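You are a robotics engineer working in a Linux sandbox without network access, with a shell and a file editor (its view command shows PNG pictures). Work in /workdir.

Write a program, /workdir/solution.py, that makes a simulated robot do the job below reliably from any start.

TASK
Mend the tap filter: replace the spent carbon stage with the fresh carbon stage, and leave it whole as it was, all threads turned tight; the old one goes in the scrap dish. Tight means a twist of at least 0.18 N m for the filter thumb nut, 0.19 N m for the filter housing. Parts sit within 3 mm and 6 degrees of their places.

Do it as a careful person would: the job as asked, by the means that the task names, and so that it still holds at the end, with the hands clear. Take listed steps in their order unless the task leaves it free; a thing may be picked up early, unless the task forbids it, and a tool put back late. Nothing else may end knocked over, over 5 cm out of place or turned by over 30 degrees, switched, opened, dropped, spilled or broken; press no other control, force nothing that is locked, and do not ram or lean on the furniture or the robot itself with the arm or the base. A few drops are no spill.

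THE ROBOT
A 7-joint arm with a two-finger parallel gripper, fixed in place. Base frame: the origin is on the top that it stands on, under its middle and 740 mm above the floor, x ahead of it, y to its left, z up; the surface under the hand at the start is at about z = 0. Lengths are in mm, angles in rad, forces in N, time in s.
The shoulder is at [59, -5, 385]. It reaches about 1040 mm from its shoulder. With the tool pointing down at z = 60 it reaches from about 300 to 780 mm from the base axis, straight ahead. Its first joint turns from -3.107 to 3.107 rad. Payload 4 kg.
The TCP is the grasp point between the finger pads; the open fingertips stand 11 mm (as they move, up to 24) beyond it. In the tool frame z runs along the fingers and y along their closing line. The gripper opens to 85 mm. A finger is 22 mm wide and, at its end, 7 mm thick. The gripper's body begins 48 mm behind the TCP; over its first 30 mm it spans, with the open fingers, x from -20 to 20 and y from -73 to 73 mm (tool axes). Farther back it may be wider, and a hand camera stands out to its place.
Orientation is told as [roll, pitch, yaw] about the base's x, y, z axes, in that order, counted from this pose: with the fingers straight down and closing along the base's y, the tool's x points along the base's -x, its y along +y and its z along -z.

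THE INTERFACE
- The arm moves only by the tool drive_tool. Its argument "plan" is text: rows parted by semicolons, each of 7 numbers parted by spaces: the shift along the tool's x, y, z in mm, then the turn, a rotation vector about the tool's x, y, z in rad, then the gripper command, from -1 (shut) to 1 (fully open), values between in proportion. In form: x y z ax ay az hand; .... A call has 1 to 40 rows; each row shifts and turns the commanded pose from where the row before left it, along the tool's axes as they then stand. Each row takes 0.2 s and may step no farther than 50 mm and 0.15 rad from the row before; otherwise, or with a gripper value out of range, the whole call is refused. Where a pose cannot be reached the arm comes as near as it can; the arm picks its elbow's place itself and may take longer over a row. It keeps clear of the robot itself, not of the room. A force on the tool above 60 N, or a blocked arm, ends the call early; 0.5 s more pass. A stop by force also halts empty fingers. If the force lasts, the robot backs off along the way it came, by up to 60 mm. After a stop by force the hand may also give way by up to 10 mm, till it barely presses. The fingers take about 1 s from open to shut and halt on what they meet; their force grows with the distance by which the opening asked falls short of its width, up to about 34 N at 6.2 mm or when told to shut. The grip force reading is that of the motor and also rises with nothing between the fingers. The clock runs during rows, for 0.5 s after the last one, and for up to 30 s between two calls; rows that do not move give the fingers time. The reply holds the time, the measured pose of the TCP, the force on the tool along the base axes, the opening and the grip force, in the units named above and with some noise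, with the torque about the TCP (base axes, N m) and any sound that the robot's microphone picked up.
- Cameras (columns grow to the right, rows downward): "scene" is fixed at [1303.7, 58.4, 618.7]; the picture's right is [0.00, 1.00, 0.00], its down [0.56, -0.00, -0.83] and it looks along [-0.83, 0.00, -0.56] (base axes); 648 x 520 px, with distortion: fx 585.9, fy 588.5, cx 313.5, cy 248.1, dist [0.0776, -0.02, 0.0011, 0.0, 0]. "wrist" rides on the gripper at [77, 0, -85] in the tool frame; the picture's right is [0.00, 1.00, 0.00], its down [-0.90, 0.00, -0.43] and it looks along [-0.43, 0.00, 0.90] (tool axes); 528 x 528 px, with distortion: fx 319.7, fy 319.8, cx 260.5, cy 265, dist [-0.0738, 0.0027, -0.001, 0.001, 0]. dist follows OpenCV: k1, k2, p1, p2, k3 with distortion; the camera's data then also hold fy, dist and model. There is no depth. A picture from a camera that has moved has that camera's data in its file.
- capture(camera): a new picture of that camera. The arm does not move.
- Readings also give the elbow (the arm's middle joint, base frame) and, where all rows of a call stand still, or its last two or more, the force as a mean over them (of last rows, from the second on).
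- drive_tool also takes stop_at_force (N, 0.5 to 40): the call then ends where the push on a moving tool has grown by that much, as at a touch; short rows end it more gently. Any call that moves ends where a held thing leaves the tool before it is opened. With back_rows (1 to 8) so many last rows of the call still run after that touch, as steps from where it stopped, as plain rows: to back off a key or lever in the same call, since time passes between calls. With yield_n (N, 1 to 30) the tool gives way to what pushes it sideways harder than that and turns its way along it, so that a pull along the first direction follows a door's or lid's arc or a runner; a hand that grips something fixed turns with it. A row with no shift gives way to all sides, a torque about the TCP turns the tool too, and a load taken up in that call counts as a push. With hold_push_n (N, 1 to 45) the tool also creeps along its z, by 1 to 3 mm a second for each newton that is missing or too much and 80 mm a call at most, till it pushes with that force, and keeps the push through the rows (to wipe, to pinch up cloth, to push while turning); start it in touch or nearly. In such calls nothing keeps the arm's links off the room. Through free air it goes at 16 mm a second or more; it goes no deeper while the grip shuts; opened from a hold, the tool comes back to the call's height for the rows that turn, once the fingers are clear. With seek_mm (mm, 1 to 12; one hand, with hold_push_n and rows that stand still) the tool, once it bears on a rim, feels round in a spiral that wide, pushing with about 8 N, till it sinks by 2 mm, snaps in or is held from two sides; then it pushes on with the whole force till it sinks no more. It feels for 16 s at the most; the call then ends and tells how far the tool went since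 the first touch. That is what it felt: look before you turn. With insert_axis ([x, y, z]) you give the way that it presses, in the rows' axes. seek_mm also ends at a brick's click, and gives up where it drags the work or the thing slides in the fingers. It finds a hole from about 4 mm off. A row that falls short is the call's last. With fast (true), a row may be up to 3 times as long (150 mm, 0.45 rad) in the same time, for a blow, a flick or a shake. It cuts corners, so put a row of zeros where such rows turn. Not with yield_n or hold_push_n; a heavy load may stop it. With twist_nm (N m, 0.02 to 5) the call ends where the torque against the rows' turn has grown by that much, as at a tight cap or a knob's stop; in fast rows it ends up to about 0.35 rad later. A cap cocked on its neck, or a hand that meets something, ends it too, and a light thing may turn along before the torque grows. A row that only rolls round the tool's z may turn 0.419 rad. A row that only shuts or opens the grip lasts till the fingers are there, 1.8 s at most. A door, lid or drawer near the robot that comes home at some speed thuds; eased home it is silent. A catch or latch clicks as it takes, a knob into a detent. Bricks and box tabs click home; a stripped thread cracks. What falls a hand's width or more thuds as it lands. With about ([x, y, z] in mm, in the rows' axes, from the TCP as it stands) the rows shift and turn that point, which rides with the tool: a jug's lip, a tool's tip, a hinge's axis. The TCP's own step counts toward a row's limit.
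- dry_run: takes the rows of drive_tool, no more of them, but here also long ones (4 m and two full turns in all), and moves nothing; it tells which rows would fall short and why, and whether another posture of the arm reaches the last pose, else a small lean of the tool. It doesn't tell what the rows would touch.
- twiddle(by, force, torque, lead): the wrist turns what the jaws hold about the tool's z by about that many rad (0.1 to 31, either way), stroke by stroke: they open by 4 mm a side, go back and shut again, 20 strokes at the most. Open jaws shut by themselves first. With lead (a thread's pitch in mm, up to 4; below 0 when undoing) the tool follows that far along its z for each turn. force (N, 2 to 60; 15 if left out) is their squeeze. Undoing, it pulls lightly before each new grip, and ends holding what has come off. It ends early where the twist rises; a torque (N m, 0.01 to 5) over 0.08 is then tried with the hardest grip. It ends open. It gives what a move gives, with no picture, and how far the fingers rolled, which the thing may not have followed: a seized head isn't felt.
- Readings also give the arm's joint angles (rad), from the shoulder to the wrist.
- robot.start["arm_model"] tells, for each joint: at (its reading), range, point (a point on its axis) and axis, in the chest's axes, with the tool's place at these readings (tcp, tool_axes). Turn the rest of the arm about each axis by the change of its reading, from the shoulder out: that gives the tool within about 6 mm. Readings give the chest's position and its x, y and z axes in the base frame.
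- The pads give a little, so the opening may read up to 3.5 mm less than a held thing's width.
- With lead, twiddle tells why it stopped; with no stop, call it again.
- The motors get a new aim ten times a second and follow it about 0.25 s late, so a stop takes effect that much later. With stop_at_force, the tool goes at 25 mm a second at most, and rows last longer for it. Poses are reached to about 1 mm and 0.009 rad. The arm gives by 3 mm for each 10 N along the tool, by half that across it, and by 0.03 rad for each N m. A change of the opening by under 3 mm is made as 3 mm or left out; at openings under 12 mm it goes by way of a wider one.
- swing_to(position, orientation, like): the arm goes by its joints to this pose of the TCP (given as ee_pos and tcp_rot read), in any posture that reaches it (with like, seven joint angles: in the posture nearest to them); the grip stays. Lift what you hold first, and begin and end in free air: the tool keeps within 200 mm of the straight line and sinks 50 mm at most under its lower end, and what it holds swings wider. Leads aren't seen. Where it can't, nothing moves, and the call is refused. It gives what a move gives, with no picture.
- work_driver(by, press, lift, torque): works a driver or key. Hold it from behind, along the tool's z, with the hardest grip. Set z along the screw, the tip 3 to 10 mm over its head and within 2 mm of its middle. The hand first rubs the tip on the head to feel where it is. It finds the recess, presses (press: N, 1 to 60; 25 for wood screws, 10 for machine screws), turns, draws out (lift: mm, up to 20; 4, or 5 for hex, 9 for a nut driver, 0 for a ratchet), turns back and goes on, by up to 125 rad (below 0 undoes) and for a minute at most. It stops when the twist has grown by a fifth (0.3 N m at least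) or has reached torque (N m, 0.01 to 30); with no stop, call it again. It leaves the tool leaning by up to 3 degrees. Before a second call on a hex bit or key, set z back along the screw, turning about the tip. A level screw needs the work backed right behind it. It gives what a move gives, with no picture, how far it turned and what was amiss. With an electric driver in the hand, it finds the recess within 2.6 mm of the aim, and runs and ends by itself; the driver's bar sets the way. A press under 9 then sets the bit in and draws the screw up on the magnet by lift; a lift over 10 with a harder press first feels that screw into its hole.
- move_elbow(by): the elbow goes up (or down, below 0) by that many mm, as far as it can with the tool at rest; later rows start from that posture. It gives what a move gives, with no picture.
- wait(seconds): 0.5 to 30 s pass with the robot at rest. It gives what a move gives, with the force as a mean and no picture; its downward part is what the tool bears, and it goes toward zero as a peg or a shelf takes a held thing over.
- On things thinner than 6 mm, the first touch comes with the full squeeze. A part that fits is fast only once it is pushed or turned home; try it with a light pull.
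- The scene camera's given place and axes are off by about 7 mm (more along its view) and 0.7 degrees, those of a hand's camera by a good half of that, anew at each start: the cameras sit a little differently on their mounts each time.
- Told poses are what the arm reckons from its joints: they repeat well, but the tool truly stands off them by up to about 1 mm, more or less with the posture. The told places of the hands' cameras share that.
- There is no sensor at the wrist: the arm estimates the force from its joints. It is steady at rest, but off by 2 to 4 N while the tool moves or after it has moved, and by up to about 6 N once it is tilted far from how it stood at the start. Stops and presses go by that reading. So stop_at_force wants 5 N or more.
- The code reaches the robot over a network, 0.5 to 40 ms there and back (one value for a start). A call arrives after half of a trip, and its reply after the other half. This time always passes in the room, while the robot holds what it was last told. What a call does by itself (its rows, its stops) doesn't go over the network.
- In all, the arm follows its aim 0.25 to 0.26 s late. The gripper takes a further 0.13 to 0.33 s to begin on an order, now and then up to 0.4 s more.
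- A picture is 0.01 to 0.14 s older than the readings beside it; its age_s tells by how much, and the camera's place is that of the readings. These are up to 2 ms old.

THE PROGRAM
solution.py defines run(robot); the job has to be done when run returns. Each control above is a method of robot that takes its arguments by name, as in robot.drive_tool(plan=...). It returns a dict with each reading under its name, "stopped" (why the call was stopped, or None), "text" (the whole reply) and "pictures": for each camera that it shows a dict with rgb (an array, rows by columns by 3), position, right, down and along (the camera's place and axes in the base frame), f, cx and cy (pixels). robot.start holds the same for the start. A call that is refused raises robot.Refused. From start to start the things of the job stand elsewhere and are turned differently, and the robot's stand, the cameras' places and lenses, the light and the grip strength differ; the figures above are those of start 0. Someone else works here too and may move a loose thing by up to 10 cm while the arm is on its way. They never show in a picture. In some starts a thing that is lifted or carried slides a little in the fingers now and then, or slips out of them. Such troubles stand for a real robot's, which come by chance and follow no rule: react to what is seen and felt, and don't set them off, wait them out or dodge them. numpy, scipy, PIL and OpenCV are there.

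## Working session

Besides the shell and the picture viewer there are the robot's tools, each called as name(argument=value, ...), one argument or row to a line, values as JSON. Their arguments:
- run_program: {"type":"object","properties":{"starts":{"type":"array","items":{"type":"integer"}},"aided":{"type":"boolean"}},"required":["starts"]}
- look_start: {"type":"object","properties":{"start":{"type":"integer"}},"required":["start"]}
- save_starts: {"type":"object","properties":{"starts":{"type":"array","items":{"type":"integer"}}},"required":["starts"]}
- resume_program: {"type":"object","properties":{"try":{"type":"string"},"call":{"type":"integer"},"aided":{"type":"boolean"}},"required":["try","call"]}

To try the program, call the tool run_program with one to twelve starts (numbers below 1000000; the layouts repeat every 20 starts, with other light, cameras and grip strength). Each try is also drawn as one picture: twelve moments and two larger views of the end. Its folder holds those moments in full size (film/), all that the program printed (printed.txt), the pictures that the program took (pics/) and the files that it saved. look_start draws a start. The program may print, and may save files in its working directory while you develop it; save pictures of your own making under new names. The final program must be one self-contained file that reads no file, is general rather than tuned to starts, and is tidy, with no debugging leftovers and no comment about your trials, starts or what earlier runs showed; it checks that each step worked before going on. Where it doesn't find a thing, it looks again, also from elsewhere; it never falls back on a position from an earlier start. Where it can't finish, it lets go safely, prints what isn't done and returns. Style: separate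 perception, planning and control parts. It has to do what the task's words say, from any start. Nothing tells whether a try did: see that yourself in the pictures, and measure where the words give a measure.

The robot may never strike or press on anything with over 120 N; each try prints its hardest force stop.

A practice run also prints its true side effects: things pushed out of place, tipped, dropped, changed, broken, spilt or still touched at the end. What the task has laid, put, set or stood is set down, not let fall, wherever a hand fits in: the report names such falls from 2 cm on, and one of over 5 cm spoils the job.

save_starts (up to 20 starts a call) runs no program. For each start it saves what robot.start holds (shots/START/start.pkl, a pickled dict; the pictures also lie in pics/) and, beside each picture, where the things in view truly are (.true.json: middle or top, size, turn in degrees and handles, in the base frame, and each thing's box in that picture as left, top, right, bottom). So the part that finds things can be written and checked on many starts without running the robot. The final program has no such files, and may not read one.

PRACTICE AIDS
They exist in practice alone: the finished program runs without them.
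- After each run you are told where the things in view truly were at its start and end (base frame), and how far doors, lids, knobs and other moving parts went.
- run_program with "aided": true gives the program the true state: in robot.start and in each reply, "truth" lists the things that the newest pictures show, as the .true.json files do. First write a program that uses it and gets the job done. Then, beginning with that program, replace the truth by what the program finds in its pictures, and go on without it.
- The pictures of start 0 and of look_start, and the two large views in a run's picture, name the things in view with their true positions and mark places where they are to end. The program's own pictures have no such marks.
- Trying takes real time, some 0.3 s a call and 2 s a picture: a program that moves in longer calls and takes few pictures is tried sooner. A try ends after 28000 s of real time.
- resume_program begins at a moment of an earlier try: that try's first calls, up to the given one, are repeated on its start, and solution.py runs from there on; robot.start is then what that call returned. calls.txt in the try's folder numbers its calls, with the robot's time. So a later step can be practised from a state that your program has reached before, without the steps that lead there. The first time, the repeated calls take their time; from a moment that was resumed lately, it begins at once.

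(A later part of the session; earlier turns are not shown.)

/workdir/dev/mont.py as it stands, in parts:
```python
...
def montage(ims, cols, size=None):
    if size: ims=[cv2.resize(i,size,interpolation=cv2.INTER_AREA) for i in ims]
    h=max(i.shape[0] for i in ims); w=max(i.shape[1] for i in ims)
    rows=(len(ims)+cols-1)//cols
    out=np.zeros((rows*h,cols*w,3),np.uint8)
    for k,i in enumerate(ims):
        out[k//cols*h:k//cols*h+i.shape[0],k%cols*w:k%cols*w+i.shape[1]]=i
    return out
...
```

View /workdir/dev/z.png

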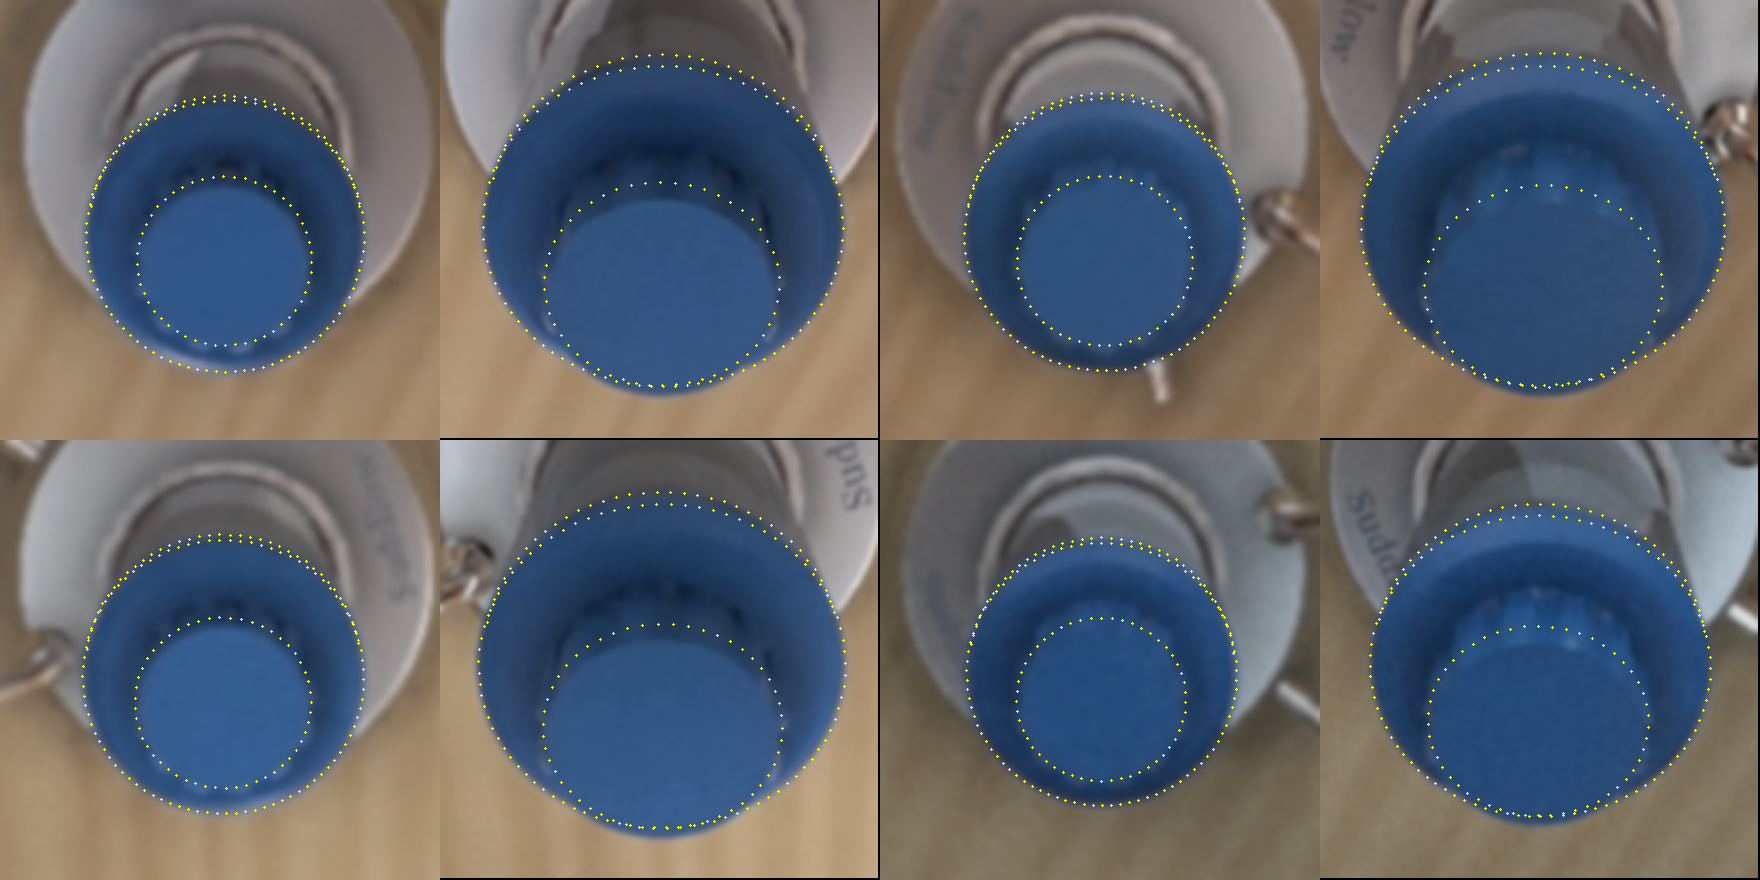

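```bash
cd /workdir && ls -la . dev dev/src runs && cat dev/src/a_head.py dev/src/b_things.py
```

```text
.:
total 36
drwxr-xr-x  7 agent agent 4096 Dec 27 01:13 .
drwxr-xr-x 22 root  root  4096 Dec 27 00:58 ..
drwxr-xr-x  3 agent agent 4096 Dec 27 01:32 dev
drwxr-xr-x  2 agent agent 4096 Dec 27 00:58 pics
drwxr-xr-x 15 agent agent 4096 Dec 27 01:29 runs
drwxr-xr-x 22 agent agent 4096 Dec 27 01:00 shots
-rw-r--r--  1 agent agent 3857 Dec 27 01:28 solution.py
drwxr-xr-x  3 agent agent 4096 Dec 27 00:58 start0

dev:
total 18224
drwxr-xr-x 3 agent agent    4096 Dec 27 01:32 .
drwxr-xr-x 7 agent agent    4096 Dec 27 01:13 ..
-rw-r--r-- 1 agent agent    1830 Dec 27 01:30 col.py
-rw-r--r-- 1 agent agent     393 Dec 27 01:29 data.py
-rw-r--r-- 1 agent agent     550 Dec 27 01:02 e1.py
-rw-r--r-- 1 agent agent     925 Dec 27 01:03 e2.py
-rw-r--r-- 1 agent agent    1462 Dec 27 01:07 e3.py
-rw-r--r-- 1 agent agent    1836 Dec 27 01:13 e4.py
-rw-r--r-- 1 agent agent     974 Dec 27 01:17 e5.py
-rw-r--r-- 1 agent agent     830 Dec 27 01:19 e6.py
-rw-r--r-- 1 agent agent    1285 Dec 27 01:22 e7.py
-rw-r--r-- 1 agent agent     597 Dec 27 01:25 e8.py
-rw-r--r-- 1 agent agent    1520 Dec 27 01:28 e9.py
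-rw-r--r-- 1 agent agent    1034 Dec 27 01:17 fk.py
-rw-r--r-- 1 agent agent    2491 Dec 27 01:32 geo.py
-rw-r--r-- 1 agent agent    2337 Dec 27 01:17 lib0.py
-rw-r--r-- 1 agent agent 2807075 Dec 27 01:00 m_scene_0.png
-rw-r--r-- 1 agent agent 2830241 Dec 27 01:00 m_scene_12.png
-rw-r--r-- 1 agent agent  898924 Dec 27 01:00 m_scene_18.png
-rw-r--r-- 1 agent agent 2868258 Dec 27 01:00 m_scene_6.png
-rw-r--r-- 1 agent agent 2272381 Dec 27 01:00 m_wrist_0.png
-rw-r--r-- 1 agent agent 2387258 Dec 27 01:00 m_wrist_12.png
-rw-r--r-- 1 agent agent  794450 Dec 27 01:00 m_wrist_18.png
-rw-r--r-- 1 agent agent 2413108 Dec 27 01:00 m_wrist_6.png
-rw-r--r-- 1 agent agent     798 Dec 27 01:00 mont.py
-rwxr-xr-x 1 agent agent     219 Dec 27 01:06 pr.sh
drwxr-xr-x 2 agent agent    4096 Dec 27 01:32 src
-rw-r--r-- 1 agent agent 1295304 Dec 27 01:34 z.png

dev/src:
total 28
drwxr-xr-x 2 agent agent  4096 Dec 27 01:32 .
drwxr-xr-x 3 agent agent  4096 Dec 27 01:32 ..
-rw-r--r-- 1 agent agent  2285 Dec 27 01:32 a_head.py
-rw-r--r-- 1 agent agent   255 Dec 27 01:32 b_things.py
-rw-r--r-- 1 agent agent 10715 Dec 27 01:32 c_view.py

runs:
total 60
drwxr-xr-x 15 agent agent 4096 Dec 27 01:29 .
drwxr-xr-x  7 agent agent 4096 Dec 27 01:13 ..
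drwxr-xr-x  4 agent agent 4096 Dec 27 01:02 002_start0
drwxr-xr-x  4 agent agent 4096 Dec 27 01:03 003_start0
drwxr-xr-x  4 agent agent 4096 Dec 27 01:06 004_start0
drwxr-xr-x  4 agent agent 4096 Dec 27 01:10 005_start0
drwxr-xr-x  4 agent agent 4096 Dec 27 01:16 006_start0
drwxr-xr-x  4 agent agent 4096 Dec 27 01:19 007_start0
drwxr-xr-x  4 agent agent 4096 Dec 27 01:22 008_start0
drwxr-xr-x  4 agent agent 4096 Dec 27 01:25 009_start0
drwxr-xr-x  4 agent agent 4096 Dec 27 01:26 010_start0
drwxr-xr-x  4 agent agent 4096 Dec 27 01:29 011_start0
drwxr-xr-x  4 agent agent 4096 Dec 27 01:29 011_start10
drwxr-xr-x  4 agent agent 4096 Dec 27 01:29 011_start11
drwxr-xr-x  4 agent agent 4096 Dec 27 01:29 011_start9
"""Replace the spent carbon stage of the tap filter and close the filter again.

The file has four parts: what is known of the things, perception, planning and
control. The job at the end of the file puts them together. Lengths are in mm,
angles in rad, in the robot's base frame.
"""
import math
from dataclasses import dataclass

import cv2
import numpy as np
from scipy import ndimage
from scipy.optimize import least_squares
from scipy.spatial.transform import Rotation

UP = np.array([0.0, 0.0, 1.0])


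def unit(vector):
    return vector / np.linalg.norm(vector, axis=-1, keepdims=True)


def turn(rotation_vector):
    return Rotation.from_rotvec(rotation_vector).as_matrix()


def turn_between(a, b):
    """The shortest rotation that takes the direction a to the direction b."""
    normal = np.cross(a, b)
    size = np.linalg.norm(normal)
    if size < 1e-9:
        return np.eye(3) if a @ b > 0 else turn([math.pi, 0, 0])
    return turn(normal / size * math.atan2(size, a @ b))


def wrap(angle):
    return (angle + math.pi) % math.tau - math.pi


def heading(angle):
    return np.array([math.cos(angle), math.sin(angle), 0.0])


def at_height(place, z):
    return np.array([place[0], place[1], z], float)


def apart(a, b):
    """Distance between two places, seen from above."""
    return math.hypot(a[0] - b[0], a[1] - b[1])


@dataclass
class Frame:
    """A position with three axes (the columns of axes)."""
    origin: np.ndarray
    axes: np.ndarray

    @classmethod
    def along(cls, origin, axis=UP):
        return cls(np.array(origin, float), turn_between(UP, axis))

    @property
    def axis(self):
        return self.axes[:, 2]

    @property
    def tilt(self):
        return math.acos(np.clip(self.axis[2], -1, 1))

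    def to_world(self, points):
        return np.asarray(points, float) @ self.axes.T + self.origin

    def to_local(self, points):
        return (np.asarray(points, float) - self.origin) @ self.axes

    def carry(self, local):
        """The frame that is given in this one, in the world."""
        return Frame(self.to_world(local.origin), self.axes @ local.axes)

    def relate(self, other):
        """The other frame, given in this one."""
        return Frame(self.to_local(other.origin), self.axes.T @ other.axes)


EDGE_STRENGTH = 0.05
USUAL_WOOD = (0.15, -0.23, 4.85)
def finger_reach(gap):
    return float(np.interp(gap, [0, 35, 48, 60, 72, 85], [24, 22.5, 21, 19, 16, 11]))
@dataclass(frozen=True)
class Shape:
    solids: tuple
    rings: tuple
    walls: tuple=()
```

```bash
cd /workdir && cat dev/src/c_view.py && cat dev/lib0.py && cat dev/geo.py dev/data.py dev/mont.py
```

```text
# ----------------------------------------------------------------------------
# Perception
# ----------------------------------------------------------------------------

def hand_boxes(gap):
    """Boxes (low corner, high corner) in the tool frame that cover the gripper."""
    inner, tip = gap / 2, finger_reach(gap)
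    boxes = [([-40, -75, -110], [24, 75, -46])]
    for side in (-1, 1):
        for half_x, near, far, back, front in ((12, 0, 9, -18, tip + 1), (15, 5, 19, -30, tip - 5),
                                               (21, 2, 62, -75, -13)):
            low, high = sorted((side * (inner + near), side * (inner + far)))
            boxes.append(([-half_x, low, back], [half_x, high, front]))
    return np.array(boxes, float)


class View:
    """One picture, with its camera's geometry and its colours relative to the table."""

    def __init__(self, picture, mount=None, tool=None, gap=None):
        self.told = Frame(np.array(picture["position"], float),
                          np.array([picture["right"], picture["down"], picture["along"]], float).T)
        self.mount = np.zeros(6) if mount is None else mount
        self.tool, self.gap = tool, gap
        self.focal = np.array([picture["f"], picture.get("fy", picture["f"])], float)
        self.centre = np.array([picture["cx"], picture["cy"]], float)
        self.distortion = np.array(picture.get("dist", np.zeros(5)), float)
        rgb = np.asarray(picture["rgb"], np.float32)
        self.size = np.array(rgb.shape[1::-1])
        self.smooth = cv2.GaussianBlur(rgb, (0, 0), 0.8)
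        self.colour = self._colours()

    def camera(self, mount=None):
        """The camera's frame: the told one, shifted and turned by the mounting error."""
        mount = self.mount if mount is None else mount
        return self.told.carry(Frame(mount[:3], turn(mount[3:])))

    def project(self, points, mount=None):
        local = self.camera(mount).to_local(points)
        flat = np.clip(local[..., :2] / np.maximum(local[..., 2:], 1.0), -1.6, 1.6)
        x, y = flat[..., 0], flat[..., 1]
        k1, k2, p1, p2, k3 = self.distortion
        r2 = x * x + y * y
        radial = 1 + r2 * (k1 + r2 * (k2 + r2 * k3))
        bent = np.stack([x * radial + 2 * p1 * x * y + p2 * (r2 + 2 * x * x),
                         y * radial + p1 * (r2 + 2 * y * y) + 2 * p2 * x * y], -1)
        return bent * self.focal + self.centre

    def on_level(self, pixels, z):
        """Where the rays of these pixels meet the level z."""
        bent = (np.asarray(pixels, float).reshape(-1, 1, 2) - self.centre) / self.focal
        flat = cv2.undistortPoints(bent, np.eye(3), self.distortion).reshape(-1, 2)
        camera = self.camera()
        rays = np.column_stack([flat, np.ones(len(flat))]) @ camera.axes.T
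        length = (z - camera.origin[2]) / np.minimum(rays[:, 2], -0.02)
        return camera.origin + rays * length[:, None]

    def scale_at(self, point):
        """Pixels to the millimetre at that point."""
        return self.focal[0] / max(self.camera().to_local(point)[2], 1.0)

    def shows(self, points, margin=3):
        """Which points lie in the picture and are not behind the gripper."""
        pixels = self.project(points)
        shown = np.all((pixels >= margin) & (pixels < self.size - margin), axis=-1)
        if self.tool is None:
            return shown
        eye = self.tool.to_local(self.camera().origin)
        way = self.tool.to_local(points) - eye
        way[np.abs(way) < 1e-6] = 1e-6
        for low, high in hand_boxes(self.gap):
            a, b = (low - eye) / way, (high - eye) / way
            enter, leave = np.minimum(a, b).max(-1), np.maximum(a, b).min(-1)
            shown &= ~((enter < leave) & (enter < 1) & (leave > 0))
        return shown

    def lookup(self, image, points):
        """The image's values at the pixels of these points."""
        pixels = np.clip(np.rint(self.project(points)).astype(int), 0, self.size - 1)
        return image[pixels[..., 1], pixels[..., 0]]

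    def _colours(self):
        """Red over green, blue over green and brightness, as logarithms counted from the wood's."""
        log = np.log(cv2.GaussianBlur(self.smooth, (0, 0), 0.9) + 4)
        colour = np.dstack([log[..., 0] - log[..., 1], log[..., 2] - log[..., 1], log.mean(-1)])
        sample = colour[::5, ::5].reshape(-1, 3)
        sample = sample[(sample[:, 0] > 0) & (sample[:, 1] < -0.1) & (sample[:, 2] > 3.8)]
        if len(sample) < 100:
            return colour - np.array(USUAL_WOOD, np.float32)
        # Wood is the yellowest large surface: walls and floor are redder.
        yellowness = -sample[:, 1] - 0.5 * sample[:, 0]
        wood = np.median(sample[yellowness >= np.percentile(yellowness, 70)], axis=0)
        for _ in range(4):
            near = np.linalg.norm(sample[:, :2] - wood[:2], axis=1) < 0.04
            wood = np.median(sample[near], axis=0) if near.any() else wood
        return colour - wood

    def mask(self, colour):
        """Pixels within the colour's limits."""
        low, high = np.array(colour, np.float32).T
        return np.all((self.colour >= low) & (self.colour <= high), axis=-1)


def behind(points, eye, bodies):
    """Which points are hidden from the eye by the bodies, each a (shape, pose)."""
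    steps = np.arange(1.0, 130.0, 2.5)[:, None, None]
    samples = points + steps * unit(eye - points)
    hidden = np.zeros(len(points), bool)
    for shape, pose in bodies:
        local = pose.to_local(samples)
        radius, z = np.hypot(local[..., 0], local[..., 1]), local[..., 2]
        for r, low, high in shape.solids:
            hidden |= ((radius < r - 0.3) & (z > low + 0.2) & (z < high - 0.2)).any(0)
    return hidden


def outline(view, shape, pose, others=()):
    """Visible points on the shape's edges (in its own frame) and their normals in the picture."""
    eye = view.camera().origin
    points, tangents = [], []
    for radius, z in shape.rings:
        angle = np.linspace(0, math.tau, int(np.clip(3 * radius, 20, 90)), endpoint=False)
        cos, sin = np.cos(angle), np.sin(angle)
        points.append(np.column_stack([radius * cos, radius * sin, np.full(len(angle), z)]))
        tangents.append(np.column_stack([-sin, cos, 0 * cos]))
    x, y, _ = pose.to_local(eye)
    for radius, low, high in shape.walls:
        if math.hypot(x, y) > 2 * radius:
            z = np.arange(low + 2, high - 1, 2.5)
            for side in (-1, 1):
                angle = math.atan2(y, x) + side * math.acos(radius / math.hypot(x, y))
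                points.append(radius * heading(angle) + z[:, None] * UP)
                tangents.append(np.tile(UP, (len(z), 1)))
    points, tangents = np.vstack(points), np.vstack(tangents)
    world = pose.to_world(points)
    keep = view.shows(world, margin=6) & ~behind(world, eye, [(shape, pose), *others])
    along = unit(view.project(pose.to_world(points + 0.2 * tangents)) - view.project(world) + 1e-9)
    return points[keep], np.column_stack([-along[keep, 1], along[keep, 0]])


def find_edges(view, pixels, normals, reach):
    """For each pixel: the offset of the best colour edge along its normal, and the edge's strength."""
    step = 0.5
    offsets = np.arange(-reach - 1.5, reach + 1.51, step)
    profile = 0
    for aside in (-1.2, 0.0, 1.2):
        start = pixels + aside * np.column_stack([normals[:, 1], -normals[:, 0]])
        grid = (start[:, None] + offsets[:, None] * normals[:, None]).astype(np.float32)
        profile = profile + cv2.remap(view.smooth, grid[..., 0], grid[..., 1], cv2.INTER_CUBIC,
                                      borderMode=cv2.BORDER_REPLICATE) / 3
    level = profile.mean(axis=(1, 2))[:, None] + 40
    strength = np.linalg.norm(profile[:, 2:] - profile[:, :-2], axis=-1) / level
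    before, here, after = strength[:, :-2], strength[:, 1:-1], strength[:, 2:]
    offsets = offsets[2:-2]
    worth = np.where((here >= before) & (here > after), here, 0) * np.exp(-0.5 * (offsets / reach) ** 2)
    rows, best = np.arange(len(pixels)), worth.argmax(1)
    a, b, c = before[rows, best], here[rows, best], after[rows, best]
    fine = np.clip(0.5 * (a - c) / np.minimum(a - 2 * b + c, -1e-6), -0.5, 0.5)
    return offsets[best] + fine * step, np.where(worth[rows, best] > 0, b, 0)


@dataclass
class Fit:
    pose: Frame
    support: float      # share of the outline that lies on edges of the pictures
    mount: np.ndarray


def fit_shape(views, shape, pose, spread, axes=np.eye(3), others=(), mount_spread=None,
              reaches=(4.0, 2.5, 1.5, 1.5)):
    """Pull the shape's outline onto the pictures' edges.

    spread tells how far the pose may be off: three shifts and three turns along the
    given axes, 0 where it is fixed. With mount_spread the hand camera's mounting
    error is fitted too.
    """
    spread = np.concatenate([spread, np.zeros(6) if mount_spread is None else mount_spread])
    free = np.flatnonzero(spread)
    mount = views[0].mount.copy()

    def unpack(values):
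        change = np.zeros(12)
        change[free] = values * spread[free]
        moved = Frame(pose.origin + axes @ change[:3], turn(axes @ change[3:6]) @ pose.axes)
        return moved, None if mount_spread is None else mount + change[6:]

    def misses(values, marks):
        moved, fitted = unpack(values)
        return np.concatenate([((view.project(moved.to_world(points), fitted) - goals) * normals).sum(1)
                               for view, points, normals, goals in marks])

    values, support = np.zeros(len(free)), 0.0
    for reach in reaches:
        moved, fitted = unpack(values)
        marks, strengths = [], []
        for view in views:
            points, normals = outline(view, shape, moved, others)
            if len(points):
                pixels = view.project(moved.to_world(points), fitted)
                offsets, strength = find_edges(view, pixels, normals, reach)
                marks.append((view, points, normals, pixels + offsets[:, None] * normals))
                strengths.append(strength)
        if sum(map(len, strengths)) < 15:
            return Fit(pose, 0.0, mount)
        strength = np.concatenate(strengths)
        weight = strength ** 2 / (strength ** 2 + EDGE_STRENGTH ** 2)

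        def residuals(trial):
            miss = misses(trial, marks) / (0.3 * reach)
            return np.concatenate([np.sqrt(weight * np.log1p(miss ** 2)) * np.sign(miss), trial])

        values = least_squares(residuals, values, max_nfev=15).x
        support = float(np.mean((np.abs(misses(values, marks)) < 1.0) & (strength > EDGE_STRENGTH / 2)))
    moved, fitted = unpack(values)
    return Fit(moved, support, mount if fitted is None else fitted)


import numpy as np, cv2, math
from scipy.spatial.transform import Rotation as Rot
R0=np.diag([-1.,1,-1])
def rot_of(rpy): return Rot.from_euler('xyz',rpy).as_matrix()@R0
def down(yaw): return rot_of([0,0,yaw])
def hand_for(gap): return float(np.clip(gap/85*2-1,-1,1))
class Arm:
    def __init__(s,robot):
        s.r=robot; s.last=robot.start; s.hand=1.0; s.truth={}
        s.note(robot.start,'start')
    def note(s,rep,tag=''):
        if 'ee_pos' in rep: s.last=rep
        t=rep.get('truth')
        if t:
            for th in (t['things'] if isinstance(t,dict) else t): s.truth[th['name']]=th
        txt=' | '.join(l[:110] for l in rep['text'].split('\n') if not l.startswith(('chest','elbow','joint','grasp_f','mean f')))
        if 'joint angles' in rep: txt+=f" | j3,7 {rep['joint angles'][2]:.2f} {rep['joint angles'][6]:.2f}"
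        for x,y in (('wrist_torque','tq'),('finger_gap','gap'),('time_s','t'),('ee_pos','p'),('tcp_rot','r'),('ft_force','F')): txt=txt.replace(x,y)
        if not tag.startswith('cap'): print(f'[{tag}]',txt)
        return rep
    @property
    def p(s): return np.array(s.last['ee_pos'],float)
    @property
    def R(s): return rot_of(s.last['tcp_rot'])
    def rows(s,p,R,step=45,astep=0.14):
        p0,Ra=s.p,s.R
        rv=Rot.from_matrix(Ra.T@R).as_rotvec()
        n=max(1,math.ceil(np.linalg.norm(p-p0)/step),math.ceil(np.linalg.norm(rv)/astep))
        out=[];Rc=Ra
        for i in range(n):
            out.append([*(Rc.T@(p-p0)/n),*(rv/n),s.hand]); Rc=Rc@Rot.from_rotvec(rv/n).as_matrix()
        return out
    def drive(s,rows,tag='',**k):
        plan='; '.join(' '.join(f'{v:.4f}' for v in r) for r in rows)
        return s.note(s.r.drive_tool(plan=plan,**k),tag)
    def move(s,p,R=None,step=45,tag='move',**k):
        R=s.R if R is None else R
        rows=s.rows(np.array(p,float),R,step)
        for i in range(0,len(rows),40): rep=s.drive(rows[i:i+40],f'{tag} {np.round(p,1)}',**k)
        return rep
    def grip(s,gap):
        s.hand=hand_for(gap); return s.drive([[0]*6+[s.hand]],f'grip {gap}')
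    def cap(s,cam='wrist'): return s.note(s.r.capture(camera=cam),'cap '+cam)
    def show(s,*names):
        for n,t in s.truth.items():
            if not names or any(k in n for k in names): print('   T',n,t.get('centre'),t.get('yaw'),t.get('tilt'),t.get('foot_top_z'))
import sys; exec(''.join(open(f'dev/src/{n}.py').read() for n in ('a_head','b_things','c_view')))
from dev.data import *
np.set_printoptions(precision=2,suppress=True,linewidth=200)
def toolof(l): return Frame(np.array(l['p']),Rotation.from_euler('xyz',l['rpy']).as_matrix()@np.diag([-1.,1,-1]))
def draw(v,shape,pose,others=(),zoom=3,half=90):
    pts,n=outline(v,shape,pose,others); px=v.project(pose.to_world(pts)); c=px.mean(0).astype(int)
    im=cv2.copyMakeBorder(v.smooth[...,::-1].astype(np.uint8),half,half,half,half,0)[c[1]:c[1]+2*half,c[0]:c[0]+2*half]
    im=cv2.resize(im,None,fx=zoom,fy=zoom,interpolation=cv2.INTER_CUBIC)
    for p in (px-c+half+.5)*zoom-.5: cv2.circle(im,tuple(np.rint(p).astype(int)),1,(0,255,255),-1)
    return im
def ringmap(views,pose,rs,zs,bodies):
    M=np.zeros((len(zs),len(rs)))
    ang=np.linspace(0,math.tau,90,endpoint=False); d=np.column_stack([np.cos(ang),np.sin(ang),0*ang]); t=np.column_stack([-d[:,1],d[:,0],0*ang])
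    for v in views:
        gx=cv2.Sobel(v.smooth,-1,1,0)/8; gy=cv2.Sobel(v.smooth,-1,0,1)/8
        for i,z in enumerate(zs):
            P=pose.to_world(rs[:,None,None]*d+z*UP); px=v.project(P); al=unit(v.project(P+.1*t)-px); f=px.astype(np.float32)
            g=np.linalg.norm(cv2.remap(gx,f[...,0],f[...,1],1)*-al[...,1:]+cv2.remap(gy,f[...,0],f[...,1],1)*al[...,:1],axis=-1)
            M[i]+=(g/(g+6)*v.shows(P)).mean(1)
    return M/len(views)
def peaks(M,rs,zs,n=8):
    mx=(M==ndimage.maximum_filter(M,size=(9,5))); I=np.argwhere(mx); I=I[np.argsort(-M[mx])][:n]
    return [(round(float(rs[j]),2),round(float(zs[i]),2),round(float(M[i,j]),2)) for i,j in I]
if __name__=='__main__':
    from dev.mont import montage
    ims=[]
    for s in (0,9,10,11):
        L=load_run(f'runs/011_start{s}'); mount=np.zeros(6)
        V=[View(load_pic(l['png']),mount,toolof(l),l['gap']) for l in L[:6]]
        c=L[0]['truth']['filter housing']['centre']
        H=Shape(((29.5,-22,-16),(18,-16,0)),((29.5,-22),(29.5,-16),(17.5,0)))
        pose=Frame.along([c[0],c[1],141])
        f=fit_shape(V,H,pose,[5,5,0,0,0,0],mount_spread=[3,3,3,.008,.008,.008],reaches=(14,10,6,4,2.5,1.5,1.5)); mount[:]=f.mount
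        print(s,c,f.pose.origin,f.support,mount[:3],np.degrees(mount[3:]))
        rs=np.arange(12,70,.25); zs=np.arange(-145,6,.5)
        print(peaks(ringmap(V,f.pose,rs,zs,[]),rs,zs+141,9))
        ims+=[draw(V[1],H,f.pose,zoom=4,half=55),draw(V[4],H,f.pose,zoom=3,half=73)]
    cv2.imwrite('dev/z.png',montage(ims,4))
import json,glob,cv2,numpy as np
def load_pic(png):
    d=json.load(open(png[:-4]+'.json')); d['rgb']=cv2.imread(png)[:,:,::-1].copy(); return d
def load_run(run):
    log=json.load(open(f'{run}/log.json')); pics=[p for p in sorted(glob.glob(f'{run}/pics/*.png')) if '/000_' not in p]
    assert len(log)==len(pics),(len(log),len(pics))
    for l,p in zip(log,pics): l['png']=p
    return log
import cv2, numpy as np, sys
def montage(ims, cols, size=None):
    if size: ims=[cv2.resize(i,size,interpolation=cv2.INTER_AREA) for i in ims]
    h=max(i.shape[0] for i in ims); w=max(i.shape[1] for i in ims)
    rows=(len(ims)+cols-1)//cols
    out=np.zeros((rows*h,cols*w,3),np.uint8)
    for k,i in enumerate(ims):
        out[k//cols*h:k//cols*h+i.shape[0],k%cols*w:k%cols*w+i.shape[1]]=i
    return out
if __name__=='__main__':
    for cam in ('scene','wrist'):
        for part in range(0,20,6):
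            ims=[]
            for s in range(part,min(20,part+6)):
                im=cv2.imread(f'shots/{s}/pics/000_{cam}.png')
                cv2.putText(im,str(s),(5,25),0,0.9,(0,255,255),2)
                ims.append(im)
            cv2.imwrite(f'dev/m_{cam}_{part}.png',montage(ims,3))
```

View /workdir/start0/pics/000_scene.png

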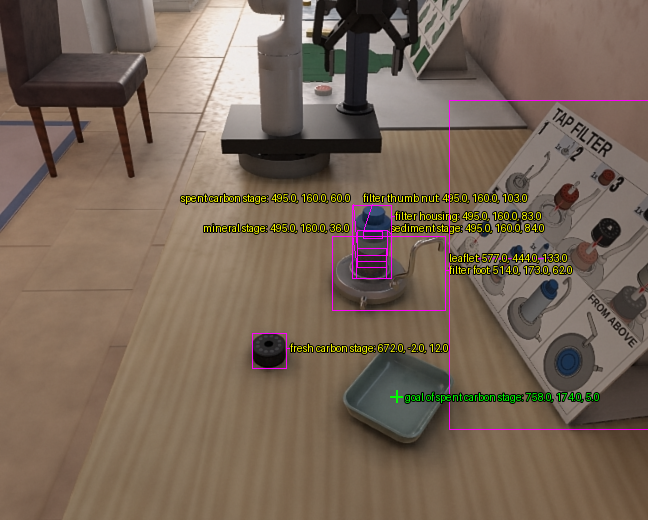

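```bash
cd /workdir && cat dev/e9.py && cat shots/0/pics/000_scene.true.json | head -c 3000; python3 - <<'E'
import cv2,glob
from dev.mont import montage
ims=[cv2.imread(p) for p in sorted(glob.glob('runs/011_start9/pics/*.png')) if '/000_' not in p]
cv2.imwrite('dev/z.png',montage(ims,3,(528,528)))
E
```

```text
import json
def run(robot):
    a=Arm(robot); log=[]
    a.note=lambda rep,tag='',f=a.note: rep if [setattr(a,'last',rep) if 'ee_pos' in rep else 0, a.truth.update({t['name']:t for t in rep.get('truth',[])})] else rep
    az=lambda p: math.atan2(p[1],p[0]-60)
    st={'psi':None}
    psi=a.last['tcp_rot'][2]-az(a.p)+np.pi
    st['psi']=psi-2*np.pi*round((psi-a.last['joint angles'][6])/2/np.pi)
    def go(p,psi):
        p=np.array(p,float); r=np.hypot(p[0]-60,p[1]); rm=np.sqrt(722**2-(p[2]+310-385)**2)
        if r>rm: p[:2]=[60,0]+(p[:2]-[60,0])*rm/r
        p0=a.p; n=max(1,math.ceil(abs(psi-st['psi'])/2.2)); s0=st['psi']
        for i in range(1,n+1):
            q=p0+(p-p0)*i/n; a.move(q,down(s0+(psi-s0)*i/n+az(q)-np.pi))
        st['psi']=psi
    def cap(tag,cam='wrist'):
        a.note(robot.wait(seconds=0.5)); rep=a.cap(cam)
        log.append(dict(tag=tag,cam=cam,p=a.last['ee_pos'],rpy=a.last['tcp_rot'],q=a.last['joint angles'],gap=a.last['finger_gap'],truth=a.truth.copy()))
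    c=a.truth['filter housing']['centre'][:2]
    go([*a.p[:2],330],st['psi']); s=np.sign(st['psi'])
    for psi in (2*s,0,-2*s): go([*c,300],psi); cap('survey')
    for psi in (-2*s,0,2*s): go([*c,175],psi); cap('calib')
    go([*c,230],2*s); cap('scene','scene')
    f=a.truth['fresh carbon stage']['centre'][:2]
    go([*f,230],s); cap('fresh'); 
    d=a.truth['filter scrap']['top'][:2]
    go([*d,200],s); cap('dish')
    json.dump(log,open('log.json','w'))
    print([l['q'][2] for l in log],[l['q'][6] for l in log])
{"time_s": 0.0, "things": [{"name": "filter foot", "centre": [514.0, 173.0, 62.0], "size": [135.0, 173.0, 125.0], "yaw": -48.0, "tilt": 0, "foot_top_z": [0.0, 125.0], "box": [332, 236, 445, 310]}, {"name": "mineral stage", "centre": [495.0, 160.0, 36.0], "size": [46.0, 46.0, 24.0], "yaw": -48.0, "tilt": 0, "foot_top_z": [24.0, 48.0], "box": [356, 261, 386, 278]}, {"name": "fresh carbon stage", "centre": [672.0, -2.0, 12.0], "size": [46.0, 46.0, 24.0], "yaw": -101.0, "tilt": 0, "foot_top_z": [0.0, 24.0], "box": [252, 333, 286, 368]}, {"name": "sediment stage", "centre": [495.0, 160.0, 84.0], "size": [46.0, 46.0, 24.0], "yaw": -48.0, "tilt": 0, "foot_top_z": [72.0, 96.0], "box": [357, 230, 387, 255]}, {"name": "filter thumb nut", "centre": [495.0, 160.0, 103.0], "size": [31.0, 31.0, 15.0], "yaw": -48.0, "tilt": 0, "foot_top_z": [96.0, 111.0], "box": [363, 231, 382, 238]}, {"name": "filter housing", "centre": [495.0, 160.0, 83.0], "size": [59.0, 59.0, 117.0], "yaw": -48.0, "tilt": 0, "foot_top_z": [24.0, 141.0], "box": [352, 205, 391, 278]}, {"name": "spent carbon stage", "centre": [495.0, 160.0, 60.0], "size": [46.0, 46.0, 24.0], "yaw": -48.0, "tilt": 0, "foot_top_z": [48.0, 72.0], "box": [357, 248, 386, 267]}, {"name": "filter scrap", "top": [758.0, 174.0, 5.0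], "size": [110.0, 90.0], "yaw": -36.0}, {"name": "leaflet", "centre": [577.0, 444.0, 133.0], "size": [420.0, 193.0, 265.0], "yaw": 9.0, "tilt": 0, "foot_top_z": [0.0, 265.0], "box": [449, 100, 658, 429]}]}
```

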